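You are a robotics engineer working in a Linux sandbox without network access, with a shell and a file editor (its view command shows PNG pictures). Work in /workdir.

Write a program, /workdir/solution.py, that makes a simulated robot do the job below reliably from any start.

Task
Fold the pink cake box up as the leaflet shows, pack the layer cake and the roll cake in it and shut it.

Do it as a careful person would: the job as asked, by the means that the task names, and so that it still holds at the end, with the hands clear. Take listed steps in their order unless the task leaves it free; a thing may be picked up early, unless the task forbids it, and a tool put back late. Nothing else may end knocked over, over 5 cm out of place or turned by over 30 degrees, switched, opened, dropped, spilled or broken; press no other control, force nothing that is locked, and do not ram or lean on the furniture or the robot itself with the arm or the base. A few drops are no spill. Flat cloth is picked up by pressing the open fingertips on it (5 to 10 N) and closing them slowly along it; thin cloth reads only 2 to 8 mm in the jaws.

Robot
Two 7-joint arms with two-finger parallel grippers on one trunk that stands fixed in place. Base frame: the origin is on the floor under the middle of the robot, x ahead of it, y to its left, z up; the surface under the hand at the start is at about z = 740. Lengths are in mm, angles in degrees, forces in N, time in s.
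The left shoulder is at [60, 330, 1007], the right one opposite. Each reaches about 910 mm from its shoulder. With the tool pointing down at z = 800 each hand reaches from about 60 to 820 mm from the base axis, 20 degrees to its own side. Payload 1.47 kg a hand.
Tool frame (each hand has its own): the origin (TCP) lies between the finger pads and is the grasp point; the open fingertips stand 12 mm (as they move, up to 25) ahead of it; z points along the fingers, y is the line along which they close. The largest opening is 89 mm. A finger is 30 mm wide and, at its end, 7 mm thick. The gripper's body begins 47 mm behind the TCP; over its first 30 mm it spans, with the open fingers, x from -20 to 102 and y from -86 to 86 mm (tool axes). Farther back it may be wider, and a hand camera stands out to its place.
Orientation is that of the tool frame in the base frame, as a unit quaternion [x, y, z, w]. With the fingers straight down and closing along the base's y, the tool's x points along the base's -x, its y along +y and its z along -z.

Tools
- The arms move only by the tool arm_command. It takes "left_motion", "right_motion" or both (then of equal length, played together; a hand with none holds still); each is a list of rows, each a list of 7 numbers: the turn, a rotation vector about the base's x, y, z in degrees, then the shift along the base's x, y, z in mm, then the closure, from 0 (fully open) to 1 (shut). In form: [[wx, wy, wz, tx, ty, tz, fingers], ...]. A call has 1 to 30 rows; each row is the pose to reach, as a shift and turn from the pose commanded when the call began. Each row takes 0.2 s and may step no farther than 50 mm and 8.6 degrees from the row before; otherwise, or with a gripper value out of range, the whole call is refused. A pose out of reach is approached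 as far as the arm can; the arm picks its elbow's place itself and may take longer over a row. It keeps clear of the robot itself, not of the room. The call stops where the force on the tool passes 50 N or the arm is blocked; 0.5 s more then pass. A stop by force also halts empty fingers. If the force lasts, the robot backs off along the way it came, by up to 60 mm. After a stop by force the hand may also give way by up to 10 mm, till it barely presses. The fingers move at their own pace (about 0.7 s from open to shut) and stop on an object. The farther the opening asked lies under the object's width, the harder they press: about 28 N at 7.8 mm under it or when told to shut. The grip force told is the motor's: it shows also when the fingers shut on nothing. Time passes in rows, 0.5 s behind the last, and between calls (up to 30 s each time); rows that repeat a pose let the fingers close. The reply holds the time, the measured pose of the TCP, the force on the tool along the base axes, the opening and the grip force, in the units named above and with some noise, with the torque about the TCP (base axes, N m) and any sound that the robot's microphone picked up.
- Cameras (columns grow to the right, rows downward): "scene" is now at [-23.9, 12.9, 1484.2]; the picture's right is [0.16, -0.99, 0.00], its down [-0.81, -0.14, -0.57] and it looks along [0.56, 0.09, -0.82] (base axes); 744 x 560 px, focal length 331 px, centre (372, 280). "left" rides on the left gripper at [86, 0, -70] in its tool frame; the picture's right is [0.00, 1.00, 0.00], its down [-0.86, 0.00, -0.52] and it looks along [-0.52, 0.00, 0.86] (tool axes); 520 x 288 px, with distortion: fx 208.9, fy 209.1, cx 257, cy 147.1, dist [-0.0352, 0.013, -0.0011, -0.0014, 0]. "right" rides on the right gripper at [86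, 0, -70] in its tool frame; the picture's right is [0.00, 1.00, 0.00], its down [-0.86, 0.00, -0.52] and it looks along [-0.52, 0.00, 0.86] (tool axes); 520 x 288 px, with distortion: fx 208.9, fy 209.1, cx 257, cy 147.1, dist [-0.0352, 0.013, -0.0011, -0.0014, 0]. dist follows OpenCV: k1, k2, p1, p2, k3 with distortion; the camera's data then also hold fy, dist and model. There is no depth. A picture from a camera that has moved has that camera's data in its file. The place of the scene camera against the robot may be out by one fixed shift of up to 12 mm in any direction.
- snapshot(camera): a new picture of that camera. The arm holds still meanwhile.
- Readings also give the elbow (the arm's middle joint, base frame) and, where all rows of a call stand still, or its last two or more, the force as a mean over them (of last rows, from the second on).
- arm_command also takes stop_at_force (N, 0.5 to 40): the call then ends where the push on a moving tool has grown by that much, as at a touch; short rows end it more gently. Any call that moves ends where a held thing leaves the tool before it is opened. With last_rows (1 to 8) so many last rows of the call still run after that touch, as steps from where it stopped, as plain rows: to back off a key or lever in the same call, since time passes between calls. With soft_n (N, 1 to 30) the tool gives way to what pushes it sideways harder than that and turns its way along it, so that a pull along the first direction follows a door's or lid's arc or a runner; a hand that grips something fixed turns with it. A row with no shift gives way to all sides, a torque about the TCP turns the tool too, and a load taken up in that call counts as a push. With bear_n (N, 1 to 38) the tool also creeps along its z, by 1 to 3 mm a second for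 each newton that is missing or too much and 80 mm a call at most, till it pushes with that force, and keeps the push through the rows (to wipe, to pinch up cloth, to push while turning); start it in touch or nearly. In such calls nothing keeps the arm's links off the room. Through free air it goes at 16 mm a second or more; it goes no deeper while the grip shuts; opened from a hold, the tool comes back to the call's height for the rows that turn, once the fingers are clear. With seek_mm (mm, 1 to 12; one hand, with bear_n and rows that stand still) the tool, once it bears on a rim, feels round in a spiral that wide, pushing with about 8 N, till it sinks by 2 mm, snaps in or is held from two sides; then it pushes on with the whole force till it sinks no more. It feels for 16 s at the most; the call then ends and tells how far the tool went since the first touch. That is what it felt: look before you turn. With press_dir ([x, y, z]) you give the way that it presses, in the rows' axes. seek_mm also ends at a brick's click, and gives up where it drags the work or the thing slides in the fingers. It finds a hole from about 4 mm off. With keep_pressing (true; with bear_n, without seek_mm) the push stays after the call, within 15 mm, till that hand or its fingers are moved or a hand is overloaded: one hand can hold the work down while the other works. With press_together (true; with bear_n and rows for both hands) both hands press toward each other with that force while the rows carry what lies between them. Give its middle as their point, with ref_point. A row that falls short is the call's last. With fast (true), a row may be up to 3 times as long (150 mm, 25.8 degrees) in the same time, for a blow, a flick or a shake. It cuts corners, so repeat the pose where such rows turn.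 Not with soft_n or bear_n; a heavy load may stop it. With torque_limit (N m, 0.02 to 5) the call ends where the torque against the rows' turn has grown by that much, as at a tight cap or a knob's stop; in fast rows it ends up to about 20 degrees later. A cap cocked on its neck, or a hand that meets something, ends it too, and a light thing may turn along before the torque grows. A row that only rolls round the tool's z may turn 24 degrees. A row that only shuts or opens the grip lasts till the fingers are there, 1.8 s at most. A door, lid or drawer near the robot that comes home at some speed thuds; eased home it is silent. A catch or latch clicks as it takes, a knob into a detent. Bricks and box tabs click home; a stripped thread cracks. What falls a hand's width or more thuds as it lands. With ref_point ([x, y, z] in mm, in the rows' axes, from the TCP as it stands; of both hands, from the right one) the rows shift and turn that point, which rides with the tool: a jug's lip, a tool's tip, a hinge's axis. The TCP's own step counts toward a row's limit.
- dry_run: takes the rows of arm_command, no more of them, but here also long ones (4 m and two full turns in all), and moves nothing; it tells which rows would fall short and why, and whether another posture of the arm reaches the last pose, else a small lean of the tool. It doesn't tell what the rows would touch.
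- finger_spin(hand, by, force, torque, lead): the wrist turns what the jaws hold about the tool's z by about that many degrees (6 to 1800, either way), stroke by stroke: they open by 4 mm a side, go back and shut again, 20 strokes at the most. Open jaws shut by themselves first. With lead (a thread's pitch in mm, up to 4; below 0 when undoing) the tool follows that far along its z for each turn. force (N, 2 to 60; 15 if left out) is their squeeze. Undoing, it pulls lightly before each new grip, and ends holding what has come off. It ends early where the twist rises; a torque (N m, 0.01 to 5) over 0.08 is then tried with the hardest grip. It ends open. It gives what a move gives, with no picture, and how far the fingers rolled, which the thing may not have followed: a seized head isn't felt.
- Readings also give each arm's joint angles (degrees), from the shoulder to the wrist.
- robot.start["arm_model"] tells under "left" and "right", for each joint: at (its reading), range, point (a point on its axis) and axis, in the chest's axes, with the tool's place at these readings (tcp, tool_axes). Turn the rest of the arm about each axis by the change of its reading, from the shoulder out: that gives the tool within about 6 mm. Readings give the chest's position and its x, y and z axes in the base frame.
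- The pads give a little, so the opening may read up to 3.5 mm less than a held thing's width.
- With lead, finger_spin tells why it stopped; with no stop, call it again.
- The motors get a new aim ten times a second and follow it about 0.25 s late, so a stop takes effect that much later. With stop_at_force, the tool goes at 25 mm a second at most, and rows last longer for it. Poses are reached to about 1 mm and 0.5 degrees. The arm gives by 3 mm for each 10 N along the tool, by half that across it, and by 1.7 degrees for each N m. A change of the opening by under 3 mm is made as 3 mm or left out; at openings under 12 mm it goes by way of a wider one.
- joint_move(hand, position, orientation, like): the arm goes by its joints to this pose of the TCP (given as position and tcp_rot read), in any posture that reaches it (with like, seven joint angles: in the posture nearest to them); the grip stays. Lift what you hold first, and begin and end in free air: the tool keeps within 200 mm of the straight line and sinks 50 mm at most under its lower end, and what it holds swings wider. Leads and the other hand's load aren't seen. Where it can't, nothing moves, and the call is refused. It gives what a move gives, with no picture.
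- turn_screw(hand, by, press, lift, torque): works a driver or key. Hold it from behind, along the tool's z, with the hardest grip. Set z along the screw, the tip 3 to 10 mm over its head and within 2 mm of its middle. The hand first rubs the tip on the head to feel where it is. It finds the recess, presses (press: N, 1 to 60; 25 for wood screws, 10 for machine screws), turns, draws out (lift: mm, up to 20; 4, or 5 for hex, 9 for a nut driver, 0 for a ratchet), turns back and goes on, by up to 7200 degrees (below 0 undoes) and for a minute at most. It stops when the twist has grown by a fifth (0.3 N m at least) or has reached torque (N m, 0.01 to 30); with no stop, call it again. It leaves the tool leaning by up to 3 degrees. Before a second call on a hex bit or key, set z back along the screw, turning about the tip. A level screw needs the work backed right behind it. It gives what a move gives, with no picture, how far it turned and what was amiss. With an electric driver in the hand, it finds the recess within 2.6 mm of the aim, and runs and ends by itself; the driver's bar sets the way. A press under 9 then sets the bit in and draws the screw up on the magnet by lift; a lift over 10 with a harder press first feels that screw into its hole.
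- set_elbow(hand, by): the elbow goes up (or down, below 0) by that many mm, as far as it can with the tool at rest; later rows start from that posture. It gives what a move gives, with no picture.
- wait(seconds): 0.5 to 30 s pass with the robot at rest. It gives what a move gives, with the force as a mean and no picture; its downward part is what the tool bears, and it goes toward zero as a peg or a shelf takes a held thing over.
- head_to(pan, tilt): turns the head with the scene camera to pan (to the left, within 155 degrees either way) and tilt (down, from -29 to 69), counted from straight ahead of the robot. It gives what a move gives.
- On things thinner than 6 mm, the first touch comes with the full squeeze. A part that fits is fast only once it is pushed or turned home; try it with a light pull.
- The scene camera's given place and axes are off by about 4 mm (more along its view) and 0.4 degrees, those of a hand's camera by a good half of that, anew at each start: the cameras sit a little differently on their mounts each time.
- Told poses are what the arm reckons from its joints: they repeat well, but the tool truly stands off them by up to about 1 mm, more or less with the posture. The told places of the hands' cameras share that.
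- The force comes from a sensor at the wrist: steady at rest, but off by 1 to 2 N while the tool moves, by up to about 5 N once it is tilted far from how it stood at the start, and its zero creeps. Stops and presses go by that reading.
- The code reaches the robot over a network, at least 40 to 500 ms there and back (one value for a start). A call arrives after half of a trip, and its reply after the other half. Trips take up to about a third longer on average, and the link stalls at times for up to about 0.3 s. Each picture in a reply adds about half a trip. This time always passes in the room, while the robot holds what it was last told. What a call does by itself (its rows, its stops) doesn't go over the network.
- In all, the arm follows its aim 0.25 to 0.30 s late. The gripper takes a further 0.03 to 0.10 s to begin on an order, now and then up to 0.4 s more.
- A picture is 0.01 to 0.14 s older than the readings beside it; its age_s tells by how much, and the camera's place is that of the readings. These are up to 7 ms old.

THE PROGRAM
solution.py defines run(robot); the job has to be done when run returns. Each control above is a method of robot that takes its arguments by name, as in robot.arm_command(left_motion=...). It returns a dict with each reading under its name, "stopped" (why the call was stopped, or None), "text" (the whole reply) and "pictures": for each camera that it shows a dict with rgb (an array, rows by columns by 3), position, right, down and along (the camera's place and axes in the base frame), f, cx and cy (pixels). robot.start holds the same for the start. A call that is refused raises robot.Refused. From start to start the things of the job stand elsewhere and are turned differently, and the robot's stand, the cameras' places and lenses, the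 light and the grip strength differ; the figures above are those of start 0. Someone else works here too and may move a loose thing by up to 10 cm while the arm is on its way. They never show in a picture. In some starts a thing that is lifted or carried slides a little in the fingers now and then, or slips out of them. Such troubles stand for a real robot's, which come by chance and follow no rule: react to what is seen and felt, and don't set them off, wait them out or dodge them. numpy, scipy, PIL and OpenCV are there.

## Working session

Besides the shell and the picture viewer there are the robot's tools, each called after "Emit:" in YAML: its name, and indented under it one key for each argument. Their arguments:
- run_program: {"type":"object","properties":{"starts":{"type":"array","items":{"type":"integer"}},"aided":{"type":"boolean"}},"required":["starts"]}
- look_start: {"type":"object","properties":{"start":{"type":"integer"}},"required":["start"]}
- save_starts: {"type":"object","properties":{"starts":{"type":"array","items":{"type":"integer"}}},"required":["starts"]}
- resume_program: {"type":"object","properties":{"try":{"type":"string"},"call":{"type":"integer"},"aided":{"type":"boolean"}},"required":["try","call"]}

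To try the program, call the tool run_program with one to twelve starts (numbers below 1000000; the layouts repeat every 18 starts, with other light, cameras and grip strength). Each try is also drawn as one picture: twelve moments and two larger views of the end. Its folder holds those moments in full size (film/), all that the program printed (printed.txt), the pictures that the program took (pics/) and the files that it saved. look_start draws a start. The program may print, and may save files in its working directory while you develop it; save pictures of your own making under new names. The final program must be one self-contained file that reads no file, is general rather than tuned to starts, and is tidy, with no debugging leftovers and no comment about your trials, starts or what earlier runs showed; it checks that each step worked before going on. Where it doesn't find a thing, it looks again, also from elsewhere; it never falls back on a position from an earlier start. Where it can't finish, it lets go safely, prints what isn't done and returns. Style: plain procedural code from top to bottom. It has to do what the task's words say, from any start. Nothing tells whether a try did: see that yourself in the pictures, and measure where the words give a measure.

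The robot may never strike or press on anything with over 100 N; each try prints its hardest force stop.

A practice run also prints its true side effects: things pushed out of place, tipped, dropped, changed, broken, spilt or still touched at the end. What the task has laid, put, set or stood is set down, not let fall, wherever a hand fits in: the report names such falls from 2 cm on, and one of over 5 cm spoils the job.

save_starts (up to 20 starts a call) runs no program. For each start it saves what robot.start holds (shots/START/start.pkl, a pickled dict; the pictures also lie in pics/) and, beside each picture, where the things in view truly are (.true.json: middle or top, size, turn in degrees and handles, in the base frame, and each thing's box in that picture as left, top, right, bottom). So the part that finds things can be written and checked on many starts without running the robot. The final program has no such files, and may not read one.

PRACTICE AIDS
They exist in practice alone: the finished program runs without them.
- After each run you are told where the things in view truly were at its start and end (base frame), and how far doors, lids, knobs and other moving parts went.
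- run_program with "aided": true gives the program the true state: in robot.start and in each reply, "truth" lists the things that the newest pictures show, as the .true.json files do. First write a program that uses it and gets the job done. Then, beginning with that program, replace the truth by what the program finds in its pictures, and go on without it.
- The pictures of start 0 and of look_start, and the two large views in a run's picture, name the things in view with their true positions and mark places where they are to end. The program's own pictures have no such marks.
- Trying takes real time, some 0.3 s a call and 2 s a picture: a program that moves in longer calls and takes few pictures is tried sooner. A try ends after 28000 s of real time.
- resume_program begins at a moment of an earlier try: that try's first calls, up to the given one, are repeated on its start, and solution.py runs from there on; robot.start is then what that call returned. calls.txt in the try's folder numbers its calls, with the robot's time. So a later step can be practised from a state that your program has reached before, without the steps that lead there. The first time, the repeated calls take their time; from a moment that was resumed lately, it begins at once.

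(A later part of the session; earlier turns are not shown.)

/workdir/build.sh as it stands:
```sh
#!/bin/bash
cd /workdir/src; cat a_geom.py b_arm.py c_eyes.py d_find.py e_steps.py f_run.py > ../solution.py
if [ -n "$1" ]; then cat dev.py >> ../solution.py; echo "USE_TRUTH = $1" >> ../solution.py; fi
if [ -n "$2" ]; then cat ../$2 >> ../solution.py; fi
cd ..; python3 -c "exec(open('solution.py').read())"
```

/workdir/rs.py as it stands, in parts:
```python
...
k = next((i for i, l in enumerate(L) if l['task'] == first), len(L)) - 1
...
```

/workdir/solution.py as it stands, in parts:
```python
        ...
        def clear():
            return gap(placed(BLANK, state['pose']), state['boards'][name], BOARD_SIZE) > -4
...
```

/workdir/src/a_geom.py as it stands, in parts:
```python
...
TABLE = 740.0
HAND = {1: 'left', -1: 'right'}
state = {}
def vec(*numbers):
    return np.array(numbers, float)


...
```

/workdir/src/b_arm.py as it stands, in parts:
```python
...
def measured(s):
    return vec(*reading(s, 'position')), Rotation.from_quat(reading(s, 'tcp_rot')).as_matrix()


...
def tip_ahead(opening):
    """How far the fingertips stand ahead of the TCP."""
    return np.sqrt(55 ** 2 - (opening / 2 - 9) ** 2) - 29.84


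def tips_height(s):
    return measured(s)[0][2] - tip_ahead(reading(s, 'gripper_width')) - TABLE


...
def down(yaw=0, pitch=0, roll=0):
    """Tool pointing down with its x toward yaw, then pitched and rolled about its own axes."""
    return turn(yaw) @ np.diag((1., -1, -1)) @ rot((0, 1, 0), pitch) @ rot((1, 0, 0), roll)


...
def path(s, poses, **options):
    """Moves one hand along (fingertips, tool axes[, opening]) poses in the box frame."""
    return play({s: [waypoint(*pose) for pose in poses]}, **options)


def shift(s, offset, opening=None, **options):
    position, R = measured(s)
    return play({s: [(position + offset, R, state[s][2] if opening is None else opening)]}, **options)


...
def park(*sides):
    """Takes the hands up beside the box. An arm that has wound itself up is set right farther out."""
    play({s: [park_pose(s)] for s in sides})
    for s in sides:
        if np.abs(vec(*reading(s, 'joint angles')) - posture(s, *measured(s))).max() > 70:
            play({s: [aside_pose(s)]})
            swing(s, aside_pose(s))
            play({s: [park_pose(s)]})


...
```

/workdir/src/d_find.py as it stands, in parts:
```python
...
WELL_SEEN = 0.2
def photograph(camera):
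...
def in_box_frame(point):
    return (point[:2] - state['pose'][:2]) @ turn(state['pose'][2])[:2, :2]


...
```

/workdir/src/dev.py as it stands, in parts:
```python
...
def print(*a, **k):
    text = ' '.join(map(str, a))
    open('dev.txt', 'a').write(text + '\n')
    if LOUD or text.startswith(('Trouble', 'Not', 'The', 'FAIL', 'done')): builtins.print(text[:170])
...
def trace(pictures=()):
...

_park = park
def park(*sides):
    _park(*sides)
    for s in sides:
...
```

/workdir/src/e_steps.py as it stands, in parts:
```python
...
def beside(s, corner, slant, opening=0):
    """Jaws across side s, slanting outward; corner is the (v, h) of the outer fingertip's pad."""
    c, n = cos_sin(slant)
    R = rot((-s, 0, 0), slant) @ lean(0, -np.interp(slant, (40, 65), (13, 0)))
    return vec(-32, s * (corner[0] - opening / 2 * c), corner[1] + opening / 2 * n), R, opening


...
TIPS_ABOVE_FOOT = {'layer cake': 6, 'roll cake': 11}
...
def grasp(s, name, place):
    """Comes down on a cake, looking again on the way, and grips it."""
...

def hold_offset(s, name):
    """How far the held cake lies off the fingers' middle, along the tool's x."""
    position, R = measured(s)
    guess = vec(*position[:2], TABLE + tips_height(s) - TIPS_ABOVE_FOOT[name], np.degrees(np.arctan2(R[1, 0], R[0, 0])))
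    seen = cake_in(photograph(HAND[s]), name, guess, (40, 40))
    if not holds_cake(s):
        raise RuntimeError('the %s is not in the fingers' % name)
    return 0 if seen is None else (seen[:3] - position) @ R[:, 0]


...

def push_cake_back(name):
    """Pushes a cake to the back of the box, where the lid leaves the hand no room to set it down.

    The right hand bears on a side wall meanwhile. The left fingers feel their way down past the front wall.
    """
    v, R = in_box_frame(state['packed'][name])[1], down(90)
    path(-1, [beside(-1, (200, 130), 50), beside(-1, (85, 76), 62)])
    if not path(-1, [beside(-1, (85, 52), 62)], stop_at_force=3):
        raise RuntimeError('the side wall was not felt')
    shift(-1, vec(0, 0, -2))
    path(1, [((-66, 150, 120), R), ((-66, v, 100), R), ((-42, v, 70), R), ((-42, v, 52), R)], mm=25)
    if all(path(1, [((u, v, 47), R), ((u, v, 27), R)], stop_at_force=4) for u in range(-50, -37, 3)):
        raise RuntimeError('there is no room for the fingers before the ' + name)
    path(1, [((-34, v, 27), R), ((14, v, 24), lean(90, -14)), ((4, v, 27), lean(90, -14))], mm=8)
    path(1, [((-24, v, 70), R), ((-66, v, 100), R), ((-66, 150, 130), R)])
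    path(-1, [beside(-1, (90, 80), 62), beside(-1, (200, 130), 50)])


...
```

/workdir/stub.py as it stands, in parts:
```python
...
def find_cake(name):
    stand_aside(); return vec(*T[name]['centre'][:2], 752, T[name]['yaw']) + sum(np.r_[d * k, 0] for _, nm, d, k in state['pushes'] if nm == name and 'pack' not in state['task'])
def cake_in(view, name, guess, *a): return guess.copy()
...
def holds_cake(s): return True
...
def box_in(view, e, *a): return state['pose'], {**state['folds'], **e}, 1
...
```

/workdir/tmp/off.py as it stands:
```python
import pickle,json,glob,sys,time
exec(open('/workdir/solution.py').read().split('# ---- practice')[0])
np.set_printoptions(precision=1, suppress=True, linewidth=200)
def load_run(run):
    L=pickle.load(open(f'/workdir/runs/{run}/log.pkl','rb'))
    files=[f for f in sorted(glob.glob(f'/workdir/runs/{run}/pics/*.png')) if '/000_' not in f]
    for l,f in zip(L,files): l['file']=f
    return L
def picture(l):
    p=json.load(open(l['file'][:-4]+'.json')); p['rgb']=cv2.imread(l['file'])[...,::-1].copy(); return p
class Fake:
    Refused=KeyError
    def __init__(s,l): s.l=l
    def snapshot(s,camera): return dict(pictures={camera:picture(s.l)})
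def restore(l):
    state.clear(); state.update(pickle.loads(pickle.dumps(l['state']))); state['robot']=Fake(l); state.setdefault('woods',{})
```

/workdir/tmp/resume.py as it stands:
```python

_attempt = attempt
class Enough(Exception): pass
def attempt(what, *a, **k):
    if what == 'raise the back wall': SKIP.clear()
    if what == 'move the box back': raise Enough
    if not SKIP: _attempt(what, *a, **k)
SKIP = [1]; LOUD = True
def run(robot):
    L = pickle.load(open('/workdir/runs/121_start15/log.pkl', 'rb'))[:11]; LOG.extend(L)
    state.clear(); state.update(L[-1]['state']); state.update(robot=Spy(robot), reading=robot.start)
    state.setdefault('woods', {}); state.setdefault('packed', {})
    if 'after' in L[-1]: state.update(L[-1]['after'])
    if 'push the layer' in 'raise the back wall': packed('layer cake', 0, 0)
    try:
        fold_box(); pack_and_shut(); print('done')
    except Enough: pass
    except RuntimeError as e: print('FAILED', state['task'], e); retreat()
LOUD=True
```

View /workdir/tmp/m.png

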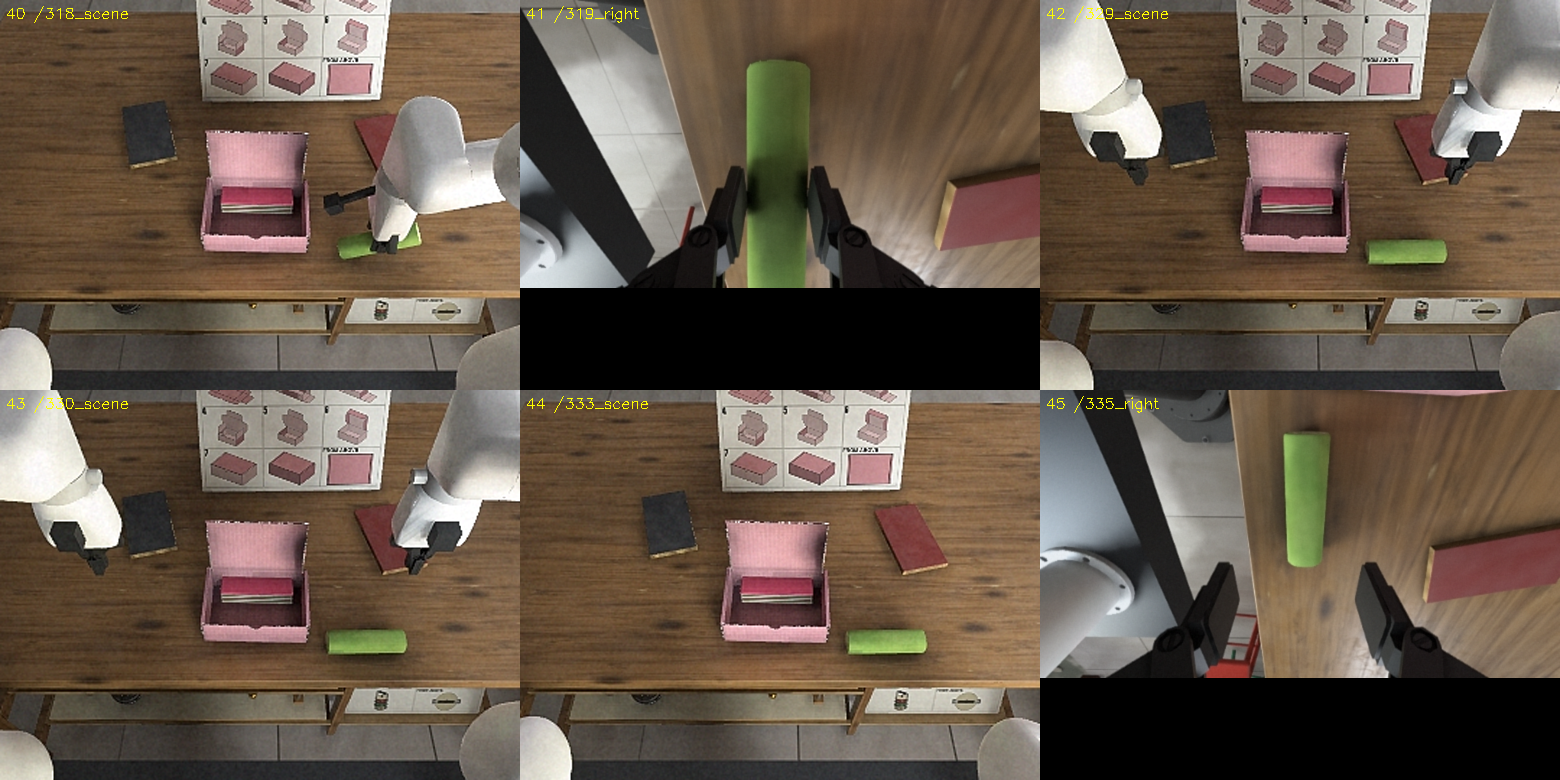

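```bash
cd /workdir && cat > tmp/held.py <<'E'
exec(open('/workdir/tmp/off.py').read())
for d in sorted(glob.glob('runs/135_start*')+glob.glob('runs/121_start*')):
    L=load_run(d[5:]); out=d[5:].ljust(13)
    for i,l in enumerate(L):
        if l['task'].startswith('pack') and l['camera']!='scene':
            s=1 if l['camera']=='left' else -1
            position,R,opening=l['state'][s]
            if opening>45: continue
            name=l['task'][9:]; restore(l); view=photograph(l['camera'])
            guess = vec(*position[:2], position[2]-tip_ahead(38) - TIPS_ABOVE_FOOT[name], np.degrees(np.arctan2(R[1, 0], R[0, 0])))
            a=cake_in(view,name,guess,(40,40)); b=cake_in(view,name,guess,(40,40),3)
            out+=' | %s %s'%(name[0],'None' if a is None else 'x%4.0f x%4.0f z%4.0f'%((a[:3]-position)@R[:,0],(b[:3]-position)@R[:,0],b[2]-guess[2]))
    print(out)
E
python3 tmp/held.py
```

```text
121_start0    | l x   0 x  -2 z -12 | l x  -2 x  -5 z -13 | r x  -2 x  -3 z  -5 | r x  -7 x  -7 z  -2
121_start1    | l x  -0 x  -3 z -16 | l x   0 x  -4 z -19 | r x  -4 x  -5 z  -8 | r x  -6 x  -8 z  -8
121_start10   | l None | l x  -4 x  -7 z -12 | r x  -3 x  -2 z  -2 | r x  -6 x  -7 z  -3
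121_start11   | l x   0 x  -6 z -27 | l x  -5 x -15 z -34 | r x  -0 x  -2 z  -8 | r x  -4 x  -5 z  -8
121_start12   | l x   2 x  -4 z -29 | l x   2 x  -3 z -30 | r x  -0 x  -2 z  -5 | r x  -5 x  -7 z  -4
121_start15   | l x  -0 x  -4 z -14 | l x  -3 x  -6 z -13 | r x  -1 x  -3 z  -8 | r x  -3 x  -5 z -10
121_start16   | l x  -1 x  -1 z  -4 | l x  -1 x  -2 z  -7 | r x   0 x  -1 z  -7 | r x  -1 x  -1 z  -0
121_start17   | l None | l x  -3 x  -7 z -22 | r x  -2 x  -2 z  -1 | r x  -2 x  -3 z  -3
121_start2    | l x  -1 x  -4 z -12 | l x  -2 x  -6 z -12 | r x  -1 x  -3 z -15 | r x  -3 x  -7 z -14
121_start4    | l x  -0 x  -4 z -18 | l x   2 x  -7 z -25 | r x  -3 x  -4 z  -7 | r x  -6 x  -9 z -13
121_start5    | l x  -0 x  -3 z -14 | l None | r x  -2 x  -4 z  -6 | r x  -7 x  -7 z  -5
121_start8    | l x   1 x  -3 z -18 | l None | r x  -2 x  -3 z  -5 | r x  -7 x  -8 z  -4
135_start198  | l x   1 x  -2 z -17 | l x  -0 x  -4 z -23 | r x  -0 x  -1 z  -3 | r x  -3 x  -3 z  -3
135_start200  | l x   0 x  -3 z -17 | l x   0 x  -3 z -18 | r x  -2 x  -2 z  -1 | r x  -5 x  -5 z  -1
135_start201  | l x  -3 x  -6 z -12 | l x  -2 x  -6 z -21 | r x  -1 x  -1 z   2 | r x  -6 x  -5 z   2
135_start204  | l x   1 x  -2 z -19 | l None | r x  -1 x  -1 z   4 | r x  -2 x  -1 z   5
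135_start205  | l x   1 x  -2 z -12 | l x   1 x  -2 z -12 | r x  -1 x  -0 z   2 | r x  -4 x  -2 z   3
135_start206  | l x   1 x  -2 z -16 | l x  -1 x  -4 z -18 | r x  -0 x  -1 z  -1 | r x  -6 x  -6 z  -3
135_start207  | l x  -3 x  -5 z -11 | l x  -3 x  -6 z -12 | r x  -1 x  -1 z  -1 | r x  -6 x  -7 z  -2
135_start209  | l x  -2 x  -6 z -18 | l None | r x  -2 x  -1 z   1 | r x  -5 x  -5 z   2
135_start210  | l x   2 x  -2 z -15 | l x   2 x  -2 z -17 | r x  -2 x  -2 z  -0 | r x  -8 x  -8 z  -2
135_start211  | l x  -0 x  -3 z -11 | l None | r x  -1 x  -1 z  -2 | r x  -3 x  -4 z -15 | r x  -2 x  -2 z  -1 | r x  -3 x  -4 z  -2
135_start212  | l x  -0 x  -2 z -10 | l x  -1 x  -5 z -20 | r x  -1 x  -1 z  -1 | r x  -2 x  -2 z  -1
135_start213  | l x  -1 x  -3 z -10 | l x  -1 x  -4 z -11 | r x  -1 x  -2 z  -2 | r x  -5 x  -5 z  -1
```

```bash
cd /workdir && cat > tmp/held.py <<'E'
exec(open('/workdir/tmp/off.py').read())
ims=[]
for d in sorted(glob.glob('runs/135_start*')+glob.glob('runs/121_start*')):
    L=load_run(d[5:]); out=d[5:].ljust(13)
    for i,l in enumerate(L[:-1]):
        n=L[i+1]
        if l['task'].startswith('pack') and l['camera']=='scene' and n['camera']!='scene' and abs(n['time']-l['time'])<1:
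            s=1 if n['camera']=='left' else -1
            position,R,opening=l['state'][s]
            if opening>45: continue
            name=l['task'][9:]; restore(l); view=photograph('scene')
            guess = vec(*position[:2], position[2]-tip_ahead(38) - TIPS_ABOVE_FOOT[name], np.degrees(np.arctan2(R[1, 0], R[0, 0])))
            a=cake_in(view,name,guess,(40,40))
            out+=' | %s %s'%(name[0],'None'.ljust(24) if a is None else 'x%4.0f y%4.0f yaw%4.0f'%((a[:3]-position)@R[:,0],(a[:3]-position)@R[:,1],(a[3]-guess[3]+90)%180-90))
            if name[0]=='l' and '135' in d:
                restore(n); v=photograph(n['camera']); c=v[name]; im=cv2.imread(n['file']); m=np.zeros_like(im); m[...,1]=np.clip(c,0,1)*255; m[...,2]=np.clip(-c,0,1)*120
                ims.append(np.hstack([im[:,180:340],m[:,180:340]]))
    print(out)
cv2.imwrite('tmp/m.png',np.vstack([np.hstack(ims[i:i+4]) for i in range(0,12,4)]))
E
python3 tmp/held.py
```

```text
121_start0    | l None                     | r x   1 y  -2 yaw   1
121_start1    | l None                     | r x   2 y  -0 yaw   0
121_start10   | l None                     | r x  -2 y  -2 yaw   1
121_start11   | l None                     | r x  -1 y  -0 yaw   3
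121_start12   | l None                     | r x   1 y  -1 yaw   0
121_start15   | l None                     | r x  -1 y  -2 yaw   2
121_start16   | l None                     | r x   5 y   1 yaw   1
121_start17   | l None                     | r x  -2 y  -2 yaw   1
121_start2    | l None                     | r x  -2 y   3 yaw   2
121_start4    | l None                     | r x   2 y  -4 yaw  -2
121_start5    | l None                     | r x  -4 y  -1 yaw   0
121_start8    | l None                     | r x  -9 y  -1 yaw   2
135_start198  | l None                     | r x  -2 y  -3 yaw   1
135_start200  | l None                     | r x  -4 y  -1 yaw   0
135_start201  | l None                     | r x  -7 y   1 yaw   1
135_start204  | l None                     | r x  -4 y  -3 yaw   0
135_start205  | l None                     | r x  -1 y  -1 yaw  -0
135_start206  | l None                     | r x  -3 y  -2 yaw   1
135_start207  | l None                     | r x  -3 y  -1 yaw   1
135_start209  | l None                     | r x  -7 y  -1 yaw   1
135_start210  | l x  10 y   0 yaw  -7 | r x   2 y  -1 yaw   1
135_start211  | l None                     | r x  -1 y -10 yaw  14 | r x  -4 y   0 yaw   1
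135_start212  | l None                     | r x  -2 y  -1 yaw   1
135_start213  | l None                     | r x  -2 y  -1 yaw   1
```

View /workdir/tmp/m.png

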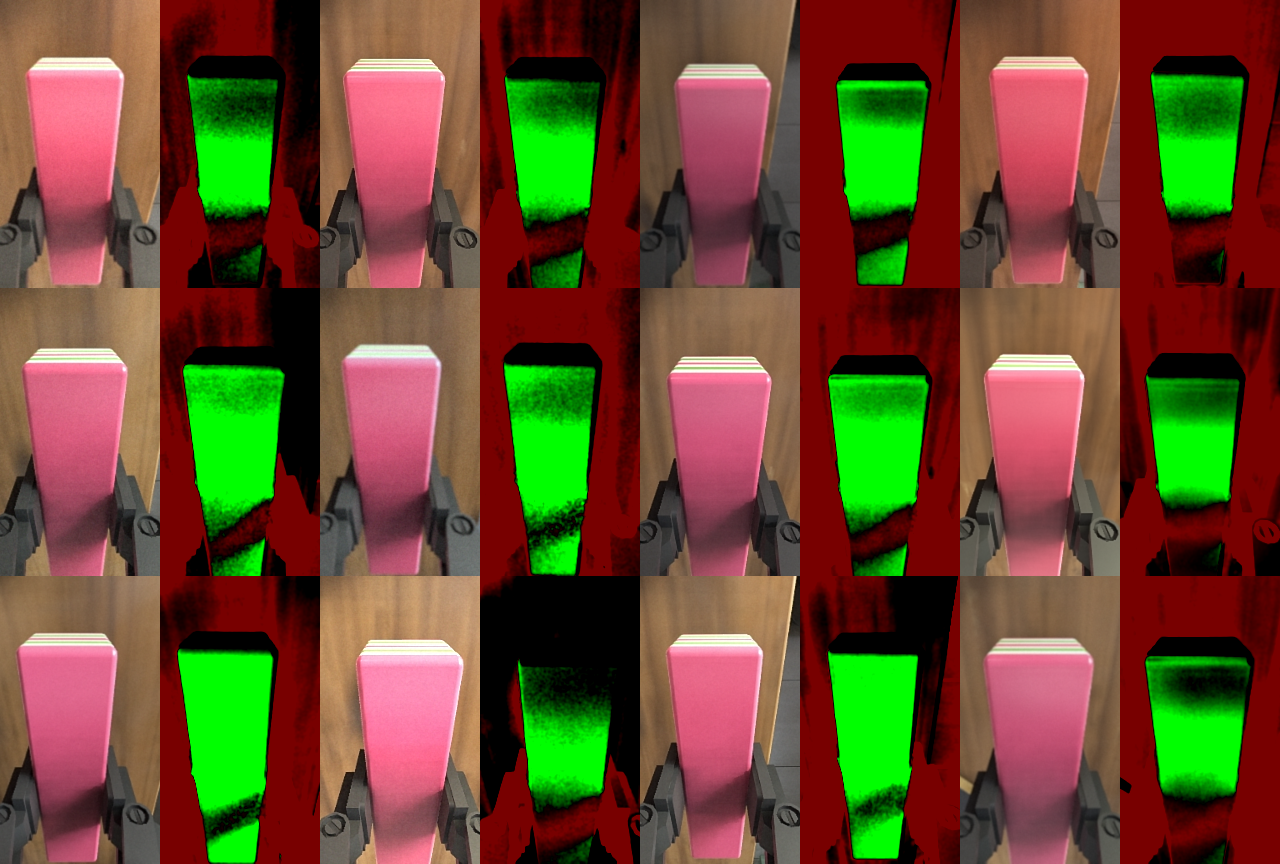

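```bash
cd /workdir && python3 - <<'E'
p='src/e_steps.py'; t=open(p).read()
a=t.index('def hold_offset'); b=t.index('def push_cake_back')
t=t[:a]+'''def held_cake(s, name, view):
    """How far the held cake lies off the fingers' middle along the tool's x, and how far it looks turned."""
    position, R = measured(s)
    guess = vec(*position[:2], TABLE + tips_height(s) - TIPS_ABOVE_FOOT[name], np.degrees(np.arctan2(R[1, 0], R[0, 0])))
    seen = cake_in(view, name, guess, (40, 40))
    return (0, 0) if seen is None else ((seen[:3] - position) @ R[:, 0], (seen[3] - guess[3] + 90) % 180 - 90)


def stow(s, name, u):
    """Lifts the cake round the lid's wing, allows for any sliding in the fingers, lowers it and lets go."""
    R, floor = down(-s * 90), 2.5 + TIPS_ABOVE_FOOT[name]

    def carry_by(*stops, **options):
        return path(s, [((u, v, floor + up), R, state[s][2]) for u, v, up in stops], loaded=True, **options)
    first_offset = held_cake(s, name, photograph(HAND[s]))[0]
    shift(s, vec(0, 0, 30), mm=10, loaded=True)
    u_now, v_now = in_box_frame(measured(s)[0])
    carry_by((u_now, s * max(abs(v_now), 215), 40), (-60, s * 215, 40), mm=25, deg=7, hold=1)
    view = photograph('scene')
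    pose, _, filled = box_in(view, {})
    if filled < WELL_SEEN:
        raise RuntimeError('the box is not to be seen')
    state['pose'], v = pose, s * (held_cake(s, name, photograph(HAND[s]))[0] - first_offset)
    if abs(held_cake(s, name, view)[1]) > 9 or abs(v) > 30 or not holds_cake(s):
        raise RuntimeError('the %s has slipped in the fingers' % name)
    carry_by((-66, s * 200, 82), (-66, v, 82), (-26, v, 80), (-22, v, 64), mm=22, hold=1)
    carry_by((u - 2, v, 40), (u, v, 20), (u, v, 0), mm=15, stop_at_force=5)
    if tips_height(s) > floor + 10:
        raise RuntimeError('something is in the way of the ' + name)
    shift(s, vec(0, 0, 0), 44, hold=3)
    path(s, [((u, v, 46), R, 44)], mm=12)
    path(s, [((-24, v, 70), R, 44), ((-66, v, 100), R), ((-66, s * 150, 130), R)])


def pack(name, u):
    """Sets a cake down across the box, or else beside it."""
    place = find_cake(name)
    s = 1 if place[1] > state['pose'][1] else -1
    grasp(s, name, place)
    opening = state[s][2]
    try:
        stow(s, name, u)
    except RuntimeError:
        if holds_cake(s):
            u_now, v_now = in_box_frame(measured(s)[0])
            way_out = ((u_now - 6, v_now), (-66, v_now), (-66, s * 215)) if abs(v_now) < 200 else ()
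            path(s, [((*stop, 96), down(-s * 90), opening) for stop in way_out], mm=22, loaded=True)
            shift(s, vec(0, 0, TIPS_ABOVE_FOOT[name] - tips_height(s)), opening, mm=10, stop_at_force=5)
        raise


'''+t[b:]
open(p,'w').write(t)
E
cat > x1.py <<'E'
_pcb = push_cake_back
def push_cake_back(name):
    global call
    inner = call; trace()
    try: _pcb(name)
    finally: call = inner
LOUD = False
E
python3 rs.py 135_start201 'push the layer cake back' 'pack the roll cake' x1.py
```

```text
call 246 t 725.0 after pack the layer cake
```

Emit:
resume_program:
  try: "135_start201"
  call: 246
  aided: true

```text
start 201: the program ran to its end; ended at 753 s after 13 calls; force stops 0; side effects: none; picture: runs/136_start201/film.png
truly, at the start (base frame, mm): pink cake box middle [489.0, 102.0, 741.0], turned -55.0 degrees; layer cake middle [676.0, 382.0, 770.0], turned -82.0 degrees; pink cake box inside top [493.0, 104.0, 742.0], turned -55.0 degrees; roll cake middle [633.0, -283.0, 769.0], turned -146.0 degrees
truly, at the end (base frame, mm): pink cake box middle [457.0, 4.0, 741.0], turned -90.0 degrees; layer cake middle [499.0, 6.0, 759.0], turned -90.0 degrees; pink cake box inside top [461.0, 4.0, 742.0], turned -90.0 degrees; roll cake middle [633.0, -283.0, 769.0], turned -146.0 degrees; pink cake box left lid wing middle [501.0, 89.0, 864.0], turned to 97.8 degrees (shut 90.0, open 0.0); pink cake box right lid wing middle [502.0, -81.0, 864.0], turned to 96.3 degrees (shut 90.0, open 0.0); pink cake box left wall top middle [456.0, 97.0, 799.0], turned to 90.8 degrees (shut 90.0, open 0.0); pink cake box right wall top middle [458.0, -90.0, 799.0], turned to 90.0 degrees (shut 90.0, open 0.0); pink cake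 box left outer wall middle [456.0, 100.0, 770.0], turned to 89.5 degrees (shut 90.0, open 0.0); pink cake box left front ear middle [421.0, 97.0, 769.0], turned to 89.6 degrees (shut 90.0, open 0.0); pink cake box left inner wall middle [456.0, 95.0, 770.0], turned to 88.5 degrees (shut 90.0, open 0.0); pink cake box right outer wall middle [458.0, -92.0, 770.0], turned to 89.6 degrees (shut 90.0, open 0.0); pink cake box right inner wall middle [458.0, -88.0, 770.0], turned to 90.2 degrees (shut 90.0, open 0.0); pink cake box left back ear middle [492.0, 98.0, 769.0], turned to 89.6 degrees (shut 90.0, open 0.0); pink cake box right back ear middle [493.0, -90.0, 769.0], turned to 89.6 degrees (shut 90.0, open 0.0); pink cake box tuck flap middle [506.0, 4.0, 942.0], turned to 47.1 degrees (shut 90.0, open 0.0)
truly, parts that move: pink cake box left inner wall turns from 90 (shut) to 0 (open) degrees: -0 at the start, -0 to 106.2 on the way, 88.5 at the end; pink cake box left wall top turns from 90 (shut) to 0 (open) degrees: -0 at the start, -0.1 to 103.6 on the way, 90.8 at the end; pink cake box left outer wall turns from 90 (shut) to 0 (open) degrees: 0 at the start, -0.2 to 90.5 on the way, 89.5 at the end; pink cake box left back ear turns from 90 (shut) to 0 (open) degrees: 0 at the start, -1.2 to 163.6 on the way, 89.6 at the end; pink cake box left front ear turns from 90 (shut) to 0 (open) degrees: 0 at the start, -14 to 166.9 on the way, 89.6 at the end; pink cake box left lid wing turns from 90 (shut) to 0 (open) degrees: 0.1 at the start, 0.1 to 163.6 on the way, 97.8 at the end; pink cake box back wall turns from 90 (shut) to 0 (open) degrees: 0 at the start, -1.5 to 89.5 on the way, 89.5 at the end; pink cake box front wall turns from 90 (shut) to 0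 (open) degrees: -0 at the start, -0 to 144.7 on the way, 89.3 at the end
```

```bash
cd /workdir && sed 's/ q\[[^]]*\]//g' runs/136_start201/dev.txt | cut -c1-200
```

```text
      scene layer [445.   5. 742. -90.] err [2.1 2.8 0.  2.1]
725.8 arm Fl[0, -1, -1] | r [-33. -85.  74.] w0.0 e[-0.6 -0.1 -1.6] r0.6 Fr[0, 0, -1] 
727.5 arm Fl[0, -1, 0] | r [-33. -86.  65.] w0.0 e[-1.1 -0.8 12.9] r0.6 Fr[0, 0, -1] 
728.7 arm Fl[1, -1, 0] | r [-33. -85.  64.] w0.0 e[-0.1  0.4  1.5] r0.2 Fr[0, 0, 3] 
733.8 arm | l [-42.   8.  47.] w0.0 e[-0.   0.3 -4.6] r0.3 Fl[0, -1, -1] Fr[-1, 0, 3] 
736.2 arm | l [-49.   8.  28.] w0.0 e[0.8 0.4 1.4] r0.3 Fl[1, -1, 0] Fr[0, 0, 0] 
738.7 arm | l [-47.   8.  27.] w0.0 e[-0.5  0.4 -0.4] r0.3 Fl[1, -1, 0] Fr[0, 0, 0] 
741.7 arm | l [ 3.  8. 27.] w0.0 e[-0.8  0.5  0. ] r0.3 Fl[1, -1, 0] Fr[1, 0, 0] 
744.3 arm | l [-67. 150. 130.] w0.0 e[-0.6  0.   0.1] r0.2 Fl[1, -1, 0] Fr[0, 0, 0] 
746.9 arm Fl[1, -1, 0] | r [ -31. -198.  132.] w0.0 e[0.6 2.3 1.7] r0.5 Fr[0, 0, -2] 
          post left [-6, -15, 17, 138, 5, 57, 8] off 18 tight 7 j7 [8, 22, 32, 127, -44, 30, 165]
 751 push the layer cak [457.   4.   0.] err [-3.9 -2.1  1. ] 
      scene layer [499.   6. 742. -90.] err [-0.9  0.4  0.  -0.5]
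```

```bash
cd /workdir && sed -i 's/shift(-1, vec(0, 0, -2))/shift(-1, vec(0, 0, -4))/' src/e_steps.py && python3 rs.py 135_start201 'push the layer cake back' 'pack the roll cake' x1.py
```

```text
call 246 t 725.0 after pack the layer cake
```

Emit:
resume_program:
  try: "135_start201"
  call: 246
  aided: true

```text
start 201: the program ran to its end; ended at 752 s after 13 calls; force stops 0; side effects: none; picture: runs/137_start201/film.png
truly, at the start (base frame, mm): pink cake box middle [489.0, 102.0, 741.0], turned -55.0 degrees; layer cake middle [676.0, 382.0, 770.0], turned -82.0 degrees; pink cake box inside top [493.0, 104.0, 742.0], turned -55.0 degrees; roll cake middle [633.0, -283.0, 769.0], turned -146.0 degrees
truly, at the end (base frame, mm): pink cake box middle [456.0, 4.0, 741.0], turned -89.0 degrees; layer cake middle [497.0, 6.0, 759.0], turned -89.0 degrees; pink cake box inside top [460.0, 4.0, 742.0], turned -89.0 degrees; roll cake middle [633.0, -283.0, 769.0], turned -146.0 degrees; pink cake box left lid wing middle [499.0, 89.0, 864.0], turned to 97.8 degrees (shut 90.0, open 0.0); pink cake box right lid wing middle [501.0, -80.0, 864.0], turned to 96.3 degrees (shut 90.0, open 0.0); pink cake box left wall top middle [454.0, 98.0, 799.0], turned to 90.8 degrees (shut 90.0, open 0.0); pink cake box right wall top middle [457.0, -90.0, 799.0], turned to 90.0 degrees (shut 90.0, open 0.0); pink cake box left outer wall middle [454.0, 100.0, 770.0], turned to 89.5 degrees (shut 90.0, open 0.0); pink cake box left front ear middle [419.0, 97.0, 769.0], turned to 89.6 degrees (shut 90.0, open 0.0); pink cake box left inner wall middle [454.0, 95.0, 770.0], turned to 88.5 degrees (shut 90.0, open 0.0); pink cake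 box right outer wall middle [457.0, -92.0, 770.0], turned to 89.6 degrees (shut 90.0, open 0.0); pink cake box right front ear middle [422.0, -90.0, 769.0], turned to 89.6 degrees (shut 90.0, open 0.0); pink cake box right inner wall middle [457.0, -87.0, 770.0], turned to 90.2 degrees (shut 90.0, open 0.0); pink cake box tuck flap middle [505.0, 5.0, 942.0], turned to 47.1 degrees (shut 90.0, open 0.0); pink cake box lid middle [522.0, 5.0, 861.0], turned to -1.2 degrees (shut 90.0, open 0.0)
truly, parts that move: pink cake box left lid wing turns from 90 (shut) to 0 (open) degrees: 97.8 at the start, 97.8 to 97.8 on the way, 97.8 at the end; pink cake box right lid wing turns from 90 (shut) to 0 (open) degrees: 96.3 at the start, 96.3 to 96.3 on the way, 96.3 at the end; pink cake box left wall top turns from 90 (shut) to 0 (open) degrees: 90.9 at the start, 90.8 to 90.9 on the way, 90.8 at the end; pink cake box right wall top turns from 90 (shut) to 0 (open) degrees: 87.7 at the start, 87.7 to 90 on the way, 90 at the end; pink cake box left outer wall turns from 90 (shut) to 0 (open) degrees: 89.5 at the start, 89.5 to 89.5 on the way, 89.5 at the end; pink cake box left front ear turns from 90 (shut) to 0 (open) degrees: 89.6 at the start, 89.6 to 89.6 on the way, 89.6 at the end; pink cake box left inner wall turns from 90 (shut) to 0 (open) degrees: 88.6 at the start, 88.5 to 88.6 on the way, 88.5 at the end; pink cake box right outer wall turns from 90 (shut) to 0 (open) degrees: 89.5 at the start, 89.5 to 90.4 on the way, 89.6 at the end
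```

```bash
cd /workdir && sed 's/ q\[[^]]*\]//g' runs/137_start201/dev.txt | cut -c1-200; awk '$2>715 && $2<740' runs/135_start211/calls.txt | tr '\n' ';'
```

```text
      scene layer [445.   5. 742. -90.] err [2.1 2.8 0.  2.1]
725.8 arm Fl[0, -1, -1] | r [-33. -85.  74.] w0.0 e[-0.6 -0.1 -1.6] r0.6 Fr[0, 0, -1] 
727.5 arm Fl[0, -1, 0] | r [-33. -86.  65.] w0.0 e[-1.1 -0.8 12.9] r0.6 Fr[0, 0, -1] 
728.7 arm Fl[1, -1, 0] | r [-33. -85.  64.] w0.0 e[0.3 1.  3. ] r0.5 Fr[-2, 0, 6] 
733.8 arm | l [-42.   8.  47.] w0.0 e[ 0.3  0.4 -4.9] r0.3 Fl[0, -1, 0] Fr[-2, 0, 6] 
736.2 arm | l [-49.   7.  29.] w0.0 e[0.6 0.1 1.9] r0.2 Fl[2, -2, -1] Fr[0, 0, 1] 
738.7 arm | l [-47.   8.  27.] w0.0 e[ 0.1  0.8 -0. ] r0.3 Fl[1, -1, 0] Fr[0, 0, 1] 
741.6 arm | l [ 4.  8. 27.] w0.0 e[0.1 0.6 0.3] r0.3 Fl[0, -1, 0] Fr[0, 0, 1] 
744.3 arm | l [-67. 150. 130.] w0.0 e[-0.8  0.3  0.4] r0.1 Fl[1, -1, -1] Fr[0, 0, 2] 
746.9 arm Fl[1, -1, -1] | r [ -31. -198.  133.] w0.0 e[0.9 1.8 2.8] r0.8 Fr[0, 0, -1] 
          post left [-6, -15, 17, 138, 5, 57, 7] off 17 tight 7 j7 [8, 22, 32, 127, -44, 30, 165]
 750 push the layer cak [456.   4.   1.] err [-3.6 -1.4 -0.3] 
      scene layer [497.   6. 742. -89.] err [-0.1 -1.4  0.   0.8]
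271 715.2 s arm_command;272 716.4 s wait;273 717.5 s wait;274 718.7 s wait;275 718.9 s snapshot;276 720.4 s wait;277 721.6 s wait;278 722.8 s wait;279 724.3 s arm_command;280 729.5 s arm_command;281 730.7 s wait;282 731.8 s wait;283 733.0 s wait;284 733.9 s arm_command;285 734.1 s snapshot;286 734.7 s snapshot;287 736.2 s wait;288 737.4 s wait;289 738.5 s wait;
```

```bash
cd /workdir && python3 - <<'E'
p='src/e_steps.py'; t=open(p).read()
a='''    path(-1, [beside(-1, (200, 130), 50), beside(-1, (85, 76), 62)])
    if not path(-1, [beside(-1, (85, 52), 62)], stop_at_force=3):
        raise RuntimeError('the side wall was not felt')
    shift(-1, vec(0, 0, -4))
'''
assert a in t
t=t.replace(a,'')
b='''        raise RuntimeError('there is no room for the fingers before the ' + name)
'''
t=t.replace(b,b+a.replace('-4))','-3.5))'))
t=t.replace("The right hand bears on a side wall meanwhile. The left fingers feel their way down past the front wall.","The left fingers feel their way down past the front wall, and the right hand bears on a side wall while they push.")
open(p,'w').write(t)
E
python3 rs.py 135_start201 'push the layer cake back' 'pack the roll cake' x1.py
```

```text
call 246 t 725.0 after pack the layer cake
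```

Emit:
resume_program:
  try: "135_start201"
  call: 246
  aided: true

```text
start 201: the program ran to its end; ended at 749 s after 12 calls; force stops 0; side effects: none; picture: runs/138_start201/film.png
truly, at the start (base frame, mm): pink cake box middle [489.0, 102.0, 741.0], turned -55.0 degrees; layer cake middle [676.0, 382.0, 770.0], turned -82.0 degrees; pink cake box inside top [493.0, 104.0, 742.0], turned -55.0 degrees; roll cake middle [633.0, -283.0, 769.0], turned -146.0 degrees
truly, at the end (base frame, mm): pink cake box middle [457.0, 3.0, 741.0], turned -91.0 degrees; layer cake middle [498.0, 4.0, 759.0], turned -91.0 degrees; pink cake box inside top [461.0, 3.0, 742.0], turned -91.0 degrees; roll cake middle [633.0, -283.0, 769.0], turned -146.0 degrees; pink cake box left lid wing middle [502.0, 87.0, 864.0], turned to 97.8 degrees (shut 90.0, open 0.0); pink cake box right lid wing middle [500.0, -83.0, 864.0], turned to 96.3 degrees (shut 90.0, open 0.0); pink cake box left wall top middle [458.0, 96.0, 799.0], turned to 90.8 degrees (shut 90.0, open 0.0); pink cake box right wall top middle [456.0, -91.0, 799.0], turned to 87.7 degrees (shut 90.0, open 0.0); pink cake box left outer wall middle [458.0, 99.0, 770.0], turned to 89.5 degrees (shut 90.0, open 0.0); pink cake box left front ear middle [422.0, 97.0, 769.0], turned to 89.6 degrees (shut 90.0, open 0.0); pink cake box left inner wall middle [458.0, 94.0, 770.0], turned to 88.6 degrees (shut 90.0, open 0.0); pink cake box right outer wall middle [456.0, -93.0, 770.0], turned to 89.5 degrees (shut 90.0, open 0.0); pink cake box right front ear middle [420.0, -91.0, 769.0], turned to 89.6 degrees (shut 90.0, open 0.0); pink cake box right inner wall middle [456.0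, -88.0, 771.0], turned to 91.5 degrees (shut 90.0, open 0.0); pink cake box tuck flap middle [506.0, 2.0, 942.0], turned to 47.1 degrees (shut 90.0, open 0.0); pink cake box lid middle [523.0, 2.0, 861.0], turned to -1.1 degrees (shut 90.0, open 0.0)
truly, parts that move: pink cake box left lid wing turns from 90 (shut) to 0 (open) degrees: 97.8 at the start, 97.8 to 97.8 on the way, 97.8 at the end; pink cake box right lid wing turns from 90 (shut) to 0 (open) degrees: 96.3 at the start, 96.3 to 96.3 on the way, 96.3 at the end; pink cake box left wall top turns from 90 (shut) to 0 (open) degrees: 90.9 at the start, 90.8 to 90.9 on the way, 90.8 at the end; pink cake box right wall top turns from 90 (shut) to 0 (open) degrees: 87.7 at the start, 87.7 to 87.7 on the way, 87.7 at the end; pink cake box left outer wall turns from 90 (shut) to 0 (open) degrees: 89.5 at the start, 89.5 to 89.5 on the way, 89.5 at the end; pink cake box left front ear turns from 90 (shut) to 0 (open) degrees: 89.6 at the start, 89.6 to 89.6 on the way, 89.6 at the end; pink cake box left inner wall turns from 90 (shut) to 0 (open) degrees: 88.6 at the start, 88.6 to 88.6 on the way, 88.6 at the end; pink cake box right outer wall turns from 90 (shut) to 0 (open) degrees: 89.5 at the start, 89.5 to 90.4 on the way, 89.5 at the end
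```

```bash
cd /workdir && sed 's/ q\[[^]]*\]//g' runs/138_start201/dev.txt | cut -c1-200; cat > x2.py <<'E'
LOUD = True
E
python3 rs.py 135_start211 'pack the roll cake' 'shut the lid' x2.py
```

```text
      scene layer [445.   5. 742. -90.] err [2.1 2.8 0.  2.1]
727.8 arm | l [-41.   7.  48.] w0.0 e[ 0.5  0.2 -4.1] r0.3 Fl[1, -1, 0] Fr[0, 0, -1] 
729.9 arm | l [-49.   8.  23.] w0.0 e[ 0.7  1.1 -4.4] r0.2 Fl[1, -1, 0] Fr[0, 0, -1] 
733.0 arm Fl[1, -1, 0] | r [-33. -85.  75.] w0.0 e[-0.8  0.  -0.7] r0.5 Fr[0, 0, -2] 
734.7 arm Fl[1, -1, 0] | r [-33. -86.  65.] w0.0 e[-0.8 -1.  12.8] r0.4 Fr[0, -1, -1] 
735.9 arm Fl[1, -1, 0] | r [-33. -85.  64.] w0.0 e[-0.1  0.8  3. ] r0.2 Fr[-1, 0, 5] 
738.8 arm | l [ 4.  9. 23.] w0.0 e[ 0.4  1.4 -3.9] r0.2 Fl[1, -1, 0] Fr[-1, 0, 6] 
741.4 arm | l [-66. 151. 126.] w0.0 e[ 0.   0.8 -4. ] r0.4 Fl[0, -1, 0] Fr[-2, -1, 6] 
743.1 arm Fl[1, -1, 0] | r [ -33. -200.  129.] w0.0 e[-0.6  0.3 -0.7] r0.1 Fr[0, 0, -1] 
          post left [-8, -15, 19, 138, 6, 56, 7] off 20 tight 5 j7 [7, 23, 34, 127, -46, 30, 167]
 747 push the layer cak [457.   3.  -1.] err [-2.9 -1.9  0.6] 
      scene layer [498.   4. 742. -91.] err [0.6 0.8 0.  1. ]
call 258 t 694.6 after push the layer cake back
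```

```bash
cd /workdir && cat > x1.py <<'E'
_play = play
def play(paths, **k):
    r = _play(paths, **k)
    print('  ', round(state['reading']['time_s']), r, {q: w for q, w in k.items()}, *['%s %s' % (HAND[s][0], measured(s)[0] - state[s][0]) for s in HAND], (state['reading']['stopped'] or '')[:200])
    return r
LOUD = False
E
python3 rs.py 135_start201 'pack the layer cake' 'push the layer cake back' x1.py
```

```text
call 213 t 661.9 after push the board back
```

Emit:
resume_program:
  try: "135_start201"
  call: 213
  aided: true

```text
start 201: the program ran to its end; ended at 720 s after 31 calls; force stops 0; side effects: none; picture: runs/139_start201/film.png
truly, at the start (base frame, mm): pink cake box middle [489.0, 102.0, 741.0], turned -55.0 degrees; layer cake middle [676.0, 382.0, 770.0], turned -82.0 degrees; pink cake box inside top [493.0, 104.0, 742.0], turned -55.0 degrees; roll cake middle [633.0, -283.0, 769.0], turned -146.0 degrees
truly, at the end (base frame, mm): pink cake box middle [457.0, 3.0, 741.0], turned -90.0 degrees; layer cake middle [445.0, 4.0, 759.0], turned -90.0 degrees; pink cake box inside top [461.0, 3.0, 742.0], turned -90.0 degrees; roll cake middle [633.0, -283.0, 769.0], turned -146.0 degrees; pink cake box left lid wing middle [502.0, 88.0, 864.0], turned to 97.8 degrees (shut 90.0, open 0.0); pink cake box right lid wing middle [502.0, -82.0, 864.0], turned to 96.3 degrees (shut 90.0, open 0.0); pink cake box left wall top middle [457.0, 97.0, 799.0], turned to 90.9 degrees (shut 90.0, open 0.0); pink cake box right wall top middle [457.0, -91.0, 799.0], turned to 87.7 degrees (shut 90.0, open 0.0); pink cake box left front ear middle [422.0, 97.0, 768.0], turned to 89.6 degrees (shut 90.0, open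 0.0); pink cake box right outer wall middle [457.0, -93.0, 770.0], turned to 89.5 degrees (shut 90.0, open 0.0); pink cake box left inner wall middle [457.0, 94.0, 770.0], turned to 88.6 degrees (shut 90.0, open 0.0); pink cake box right inner wall middle [457.0, -88.0, 771.0], turned to 91.6 degrees (shut 90.0, open 0.0); pink cake box tuck flap middle [508.0, 3.0, 942.0], turned to 47.1 degrees (shut 90.0, open 0.0); pink cake box lid middle [524.0, 3.0, 861.0], turned to -1.2 degrees (shut 90.0, open 0.0); red work board middle [633.0, -283.0, 746.0], turned -146.0 degrees; pink cake box front wall middle [394.0, 3.0, 770.0], turned to 90.0 degrees (shut 90.0, open 0.0)
truly, parts that move: pink cake box left inner wall turns from 90 (shut) to 0 (open) degrees: -0 at the start, -0 to 106.2 on the way, 88.6 at the end; pink cake box left wall top turns from 90 (shut) to 0 (open) degrees: -0 at the start, -0.1 to 103.6 on the way, 90.9 at the end; pink cake box left outer wall turns from 90 (shut) to 0 (open) degrees: 0 at the start, -0.2 to 90.5 on the way, 89.5 at the end; pink cake box left back ear turns from 90 (shut) to 0 (open) degrees: 0 at the start, -1.2 to 163.6 on the way, 89.6 at the end; pink cake box left front ear turns from 90 (shut) to 0 (open) degrees: 0 at the start, -14 to 166.9 on the way, 89.6 at the end; pink cake box left lid wing turns from 90 (shut) to 0 (open) degrees: 0.1 at the start, 0.1 to 163.6 on the way, 97.8 at the end; pink cake box back wall turns from 90 (shut) to 0 (open) degrees: 0 at the start, -1.5 to 89.5 on the way, 89.2 at the end; pink cake box front wall turns from 90 (shut) to 0 (open) degrees: -0 at the start, -0 to 144.7 on the way, 90 at the end
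```

```bash
cd /workdir && cat runs/139_start201/dev.txt | cut -c1-250
```

```text
      scene layer [675. 378. 752. -82.] err [-6.  -3.1  0.  -0.5]
   669 False {'hold': 2} l [ 0.  -0.6 -0.2] r [0.8 0.3 0.1] 
      left layer [675. 378. 752. -82.] err [-1.  -3.1 -1.5  0.6]
   672 False {'hold': 2} l [ 0.4 -0.6 -0.1] r [0.7 0.4 0.1] 
      left layer [675. 378. 752. -82.] err [-1.5 -3.  -1.8  0.5]
   674 False {} l [ 0.2 -0.5  0.1] r [0.7 0.4 0. ] 
   677 True {'mm': 6, 'stop_at_force': 2.5} l [0. 0. 0.] r [0.7 0.4 0. ] stopped in row 9 (left hand): the force on the tool changed by as much as was asked; the commanded pose now lies on the row's line, as far along as the tool got
   679 False {} l [-0.8  0.3  0.1] r [0.7 0.4 0.1] 
   680 False {'hold': 2} l [-0.7  0.2  0.1] r [0.7 0.4 0. ] 
   683 False {'hold': 6} l [-0.5  0.2  1.2] r [0.7 0.4 0. ] 
        F 5.9 at 34.8/32.6
      grip 6.2 at 34.8/32.6 tips 17.8 (shut 14)
      left layer [672. 378. 752. -81.] err [-1.7  1.7 -0.2  1.6]
   690 False {'mm': 10, 'loaded': True} l [-0.6  0.1 -0.4] r [0.7 0.4 0.1] 
   694 False {'loaded': True, 'mm': 25, 'deg': 7, 'hold': 1} l [-0.7  0.1 -0.2] r [0.7 0.4 0. ] 
      left layer [394. 218. 780. -90.] err [-4.8  1.8  2.5 -0.4]
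      left layer [394. 218. 780. -90.] err None
        F 5.6 at 34.4/32.6
   704 False {'loaded': True, 'mm': 22, 'hold': 1} l [-0.8 -0.5 -0.3] r [0.8 0.4 0.1] 
   708 False {'loaded': True, 'mm': 15, 'stop_at_force': 5} l [-0.5 -0.4  1.4] r [0.7 0.4 0.1] 
   709 False {'hold': 3} l [-0.9  0.3 -0.4] r [0.7 0.4 0. ] 
   711 False {'mm': 12} l [-1.1 -0.   0.2] r [0.7 0.4 0. ] 
   713 False {} l [-1.   0.2 -0.1] r [0.7 0.4 0. ] 
   718 False {} l [-1.1 -0.4 -0.3] r [-0.1 -0.6  0.2] 
 717 pack the layer cak [457.   3.   0.] err [-2.4 -1.5  0.1] 
      scene layer [445.   4. 742. -90.] err [1.6 1.8 0.  0.8]
```

```bash
cd /workdir && python3 - <<'E'
p='src/b_arm.py'; t=open(p).read()
t=t.replace('''    for s in sides:
        if np.abs(vec(*reading''','''    for s in sides:
        if np.linalg.norm(measured(s)[0] - state[s][0]) > 2:
            resync(s)  # After a touch the commanded pose is only known to within the arm's give.
        if np.abs(vec(*reading''')
open(p,'w').write(t)
p='src/dev.py'; t=open(p).read()
t=t.replace('''_park = park
def park(*sides):
''','''_resync = resync
def resync(s):
    import sys
    if sys._getframe(1).f_code.co_name == 'park': print('          drift', HAND[s], measured(s)[0] - state[s][0])
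    _resync(s)
_park = park
def park(*sides):
''')
open(p,'w').write(t)
E
python3 rs.py 135_start211 'pack the roll cake' 'shut the lid' x2.py
cat >> solution.py <<'E'
_pack = pack
FIRST = [1]
def pack(name, u):
    if not FIRST: return _pack(name, u)
    FIRST.clear()
    global grasp, shift, held_cake, path
    g, sh, hc, pa = grasp, shift, held_cake, path
    state[-1] = (*measured(-1), 37.6)
    def once(old, name):
        def f(*a, **k):
            globals()[name] = old; return (0, 0) if name == 'held_cake' else None
        globals()[name] = f
    global find_cake
    fc = find_cake
    def find_cake(n):
        globals()['find_cake'] = fc; return vec(600, -300, 752, 0)
    for n in ('grasp', 'shift', 'held_cake', 'path'): once(globals()[n], n)
    _pack(name, u)
E
```

```text
call 258 t 694.6 after push the layer cake back
```

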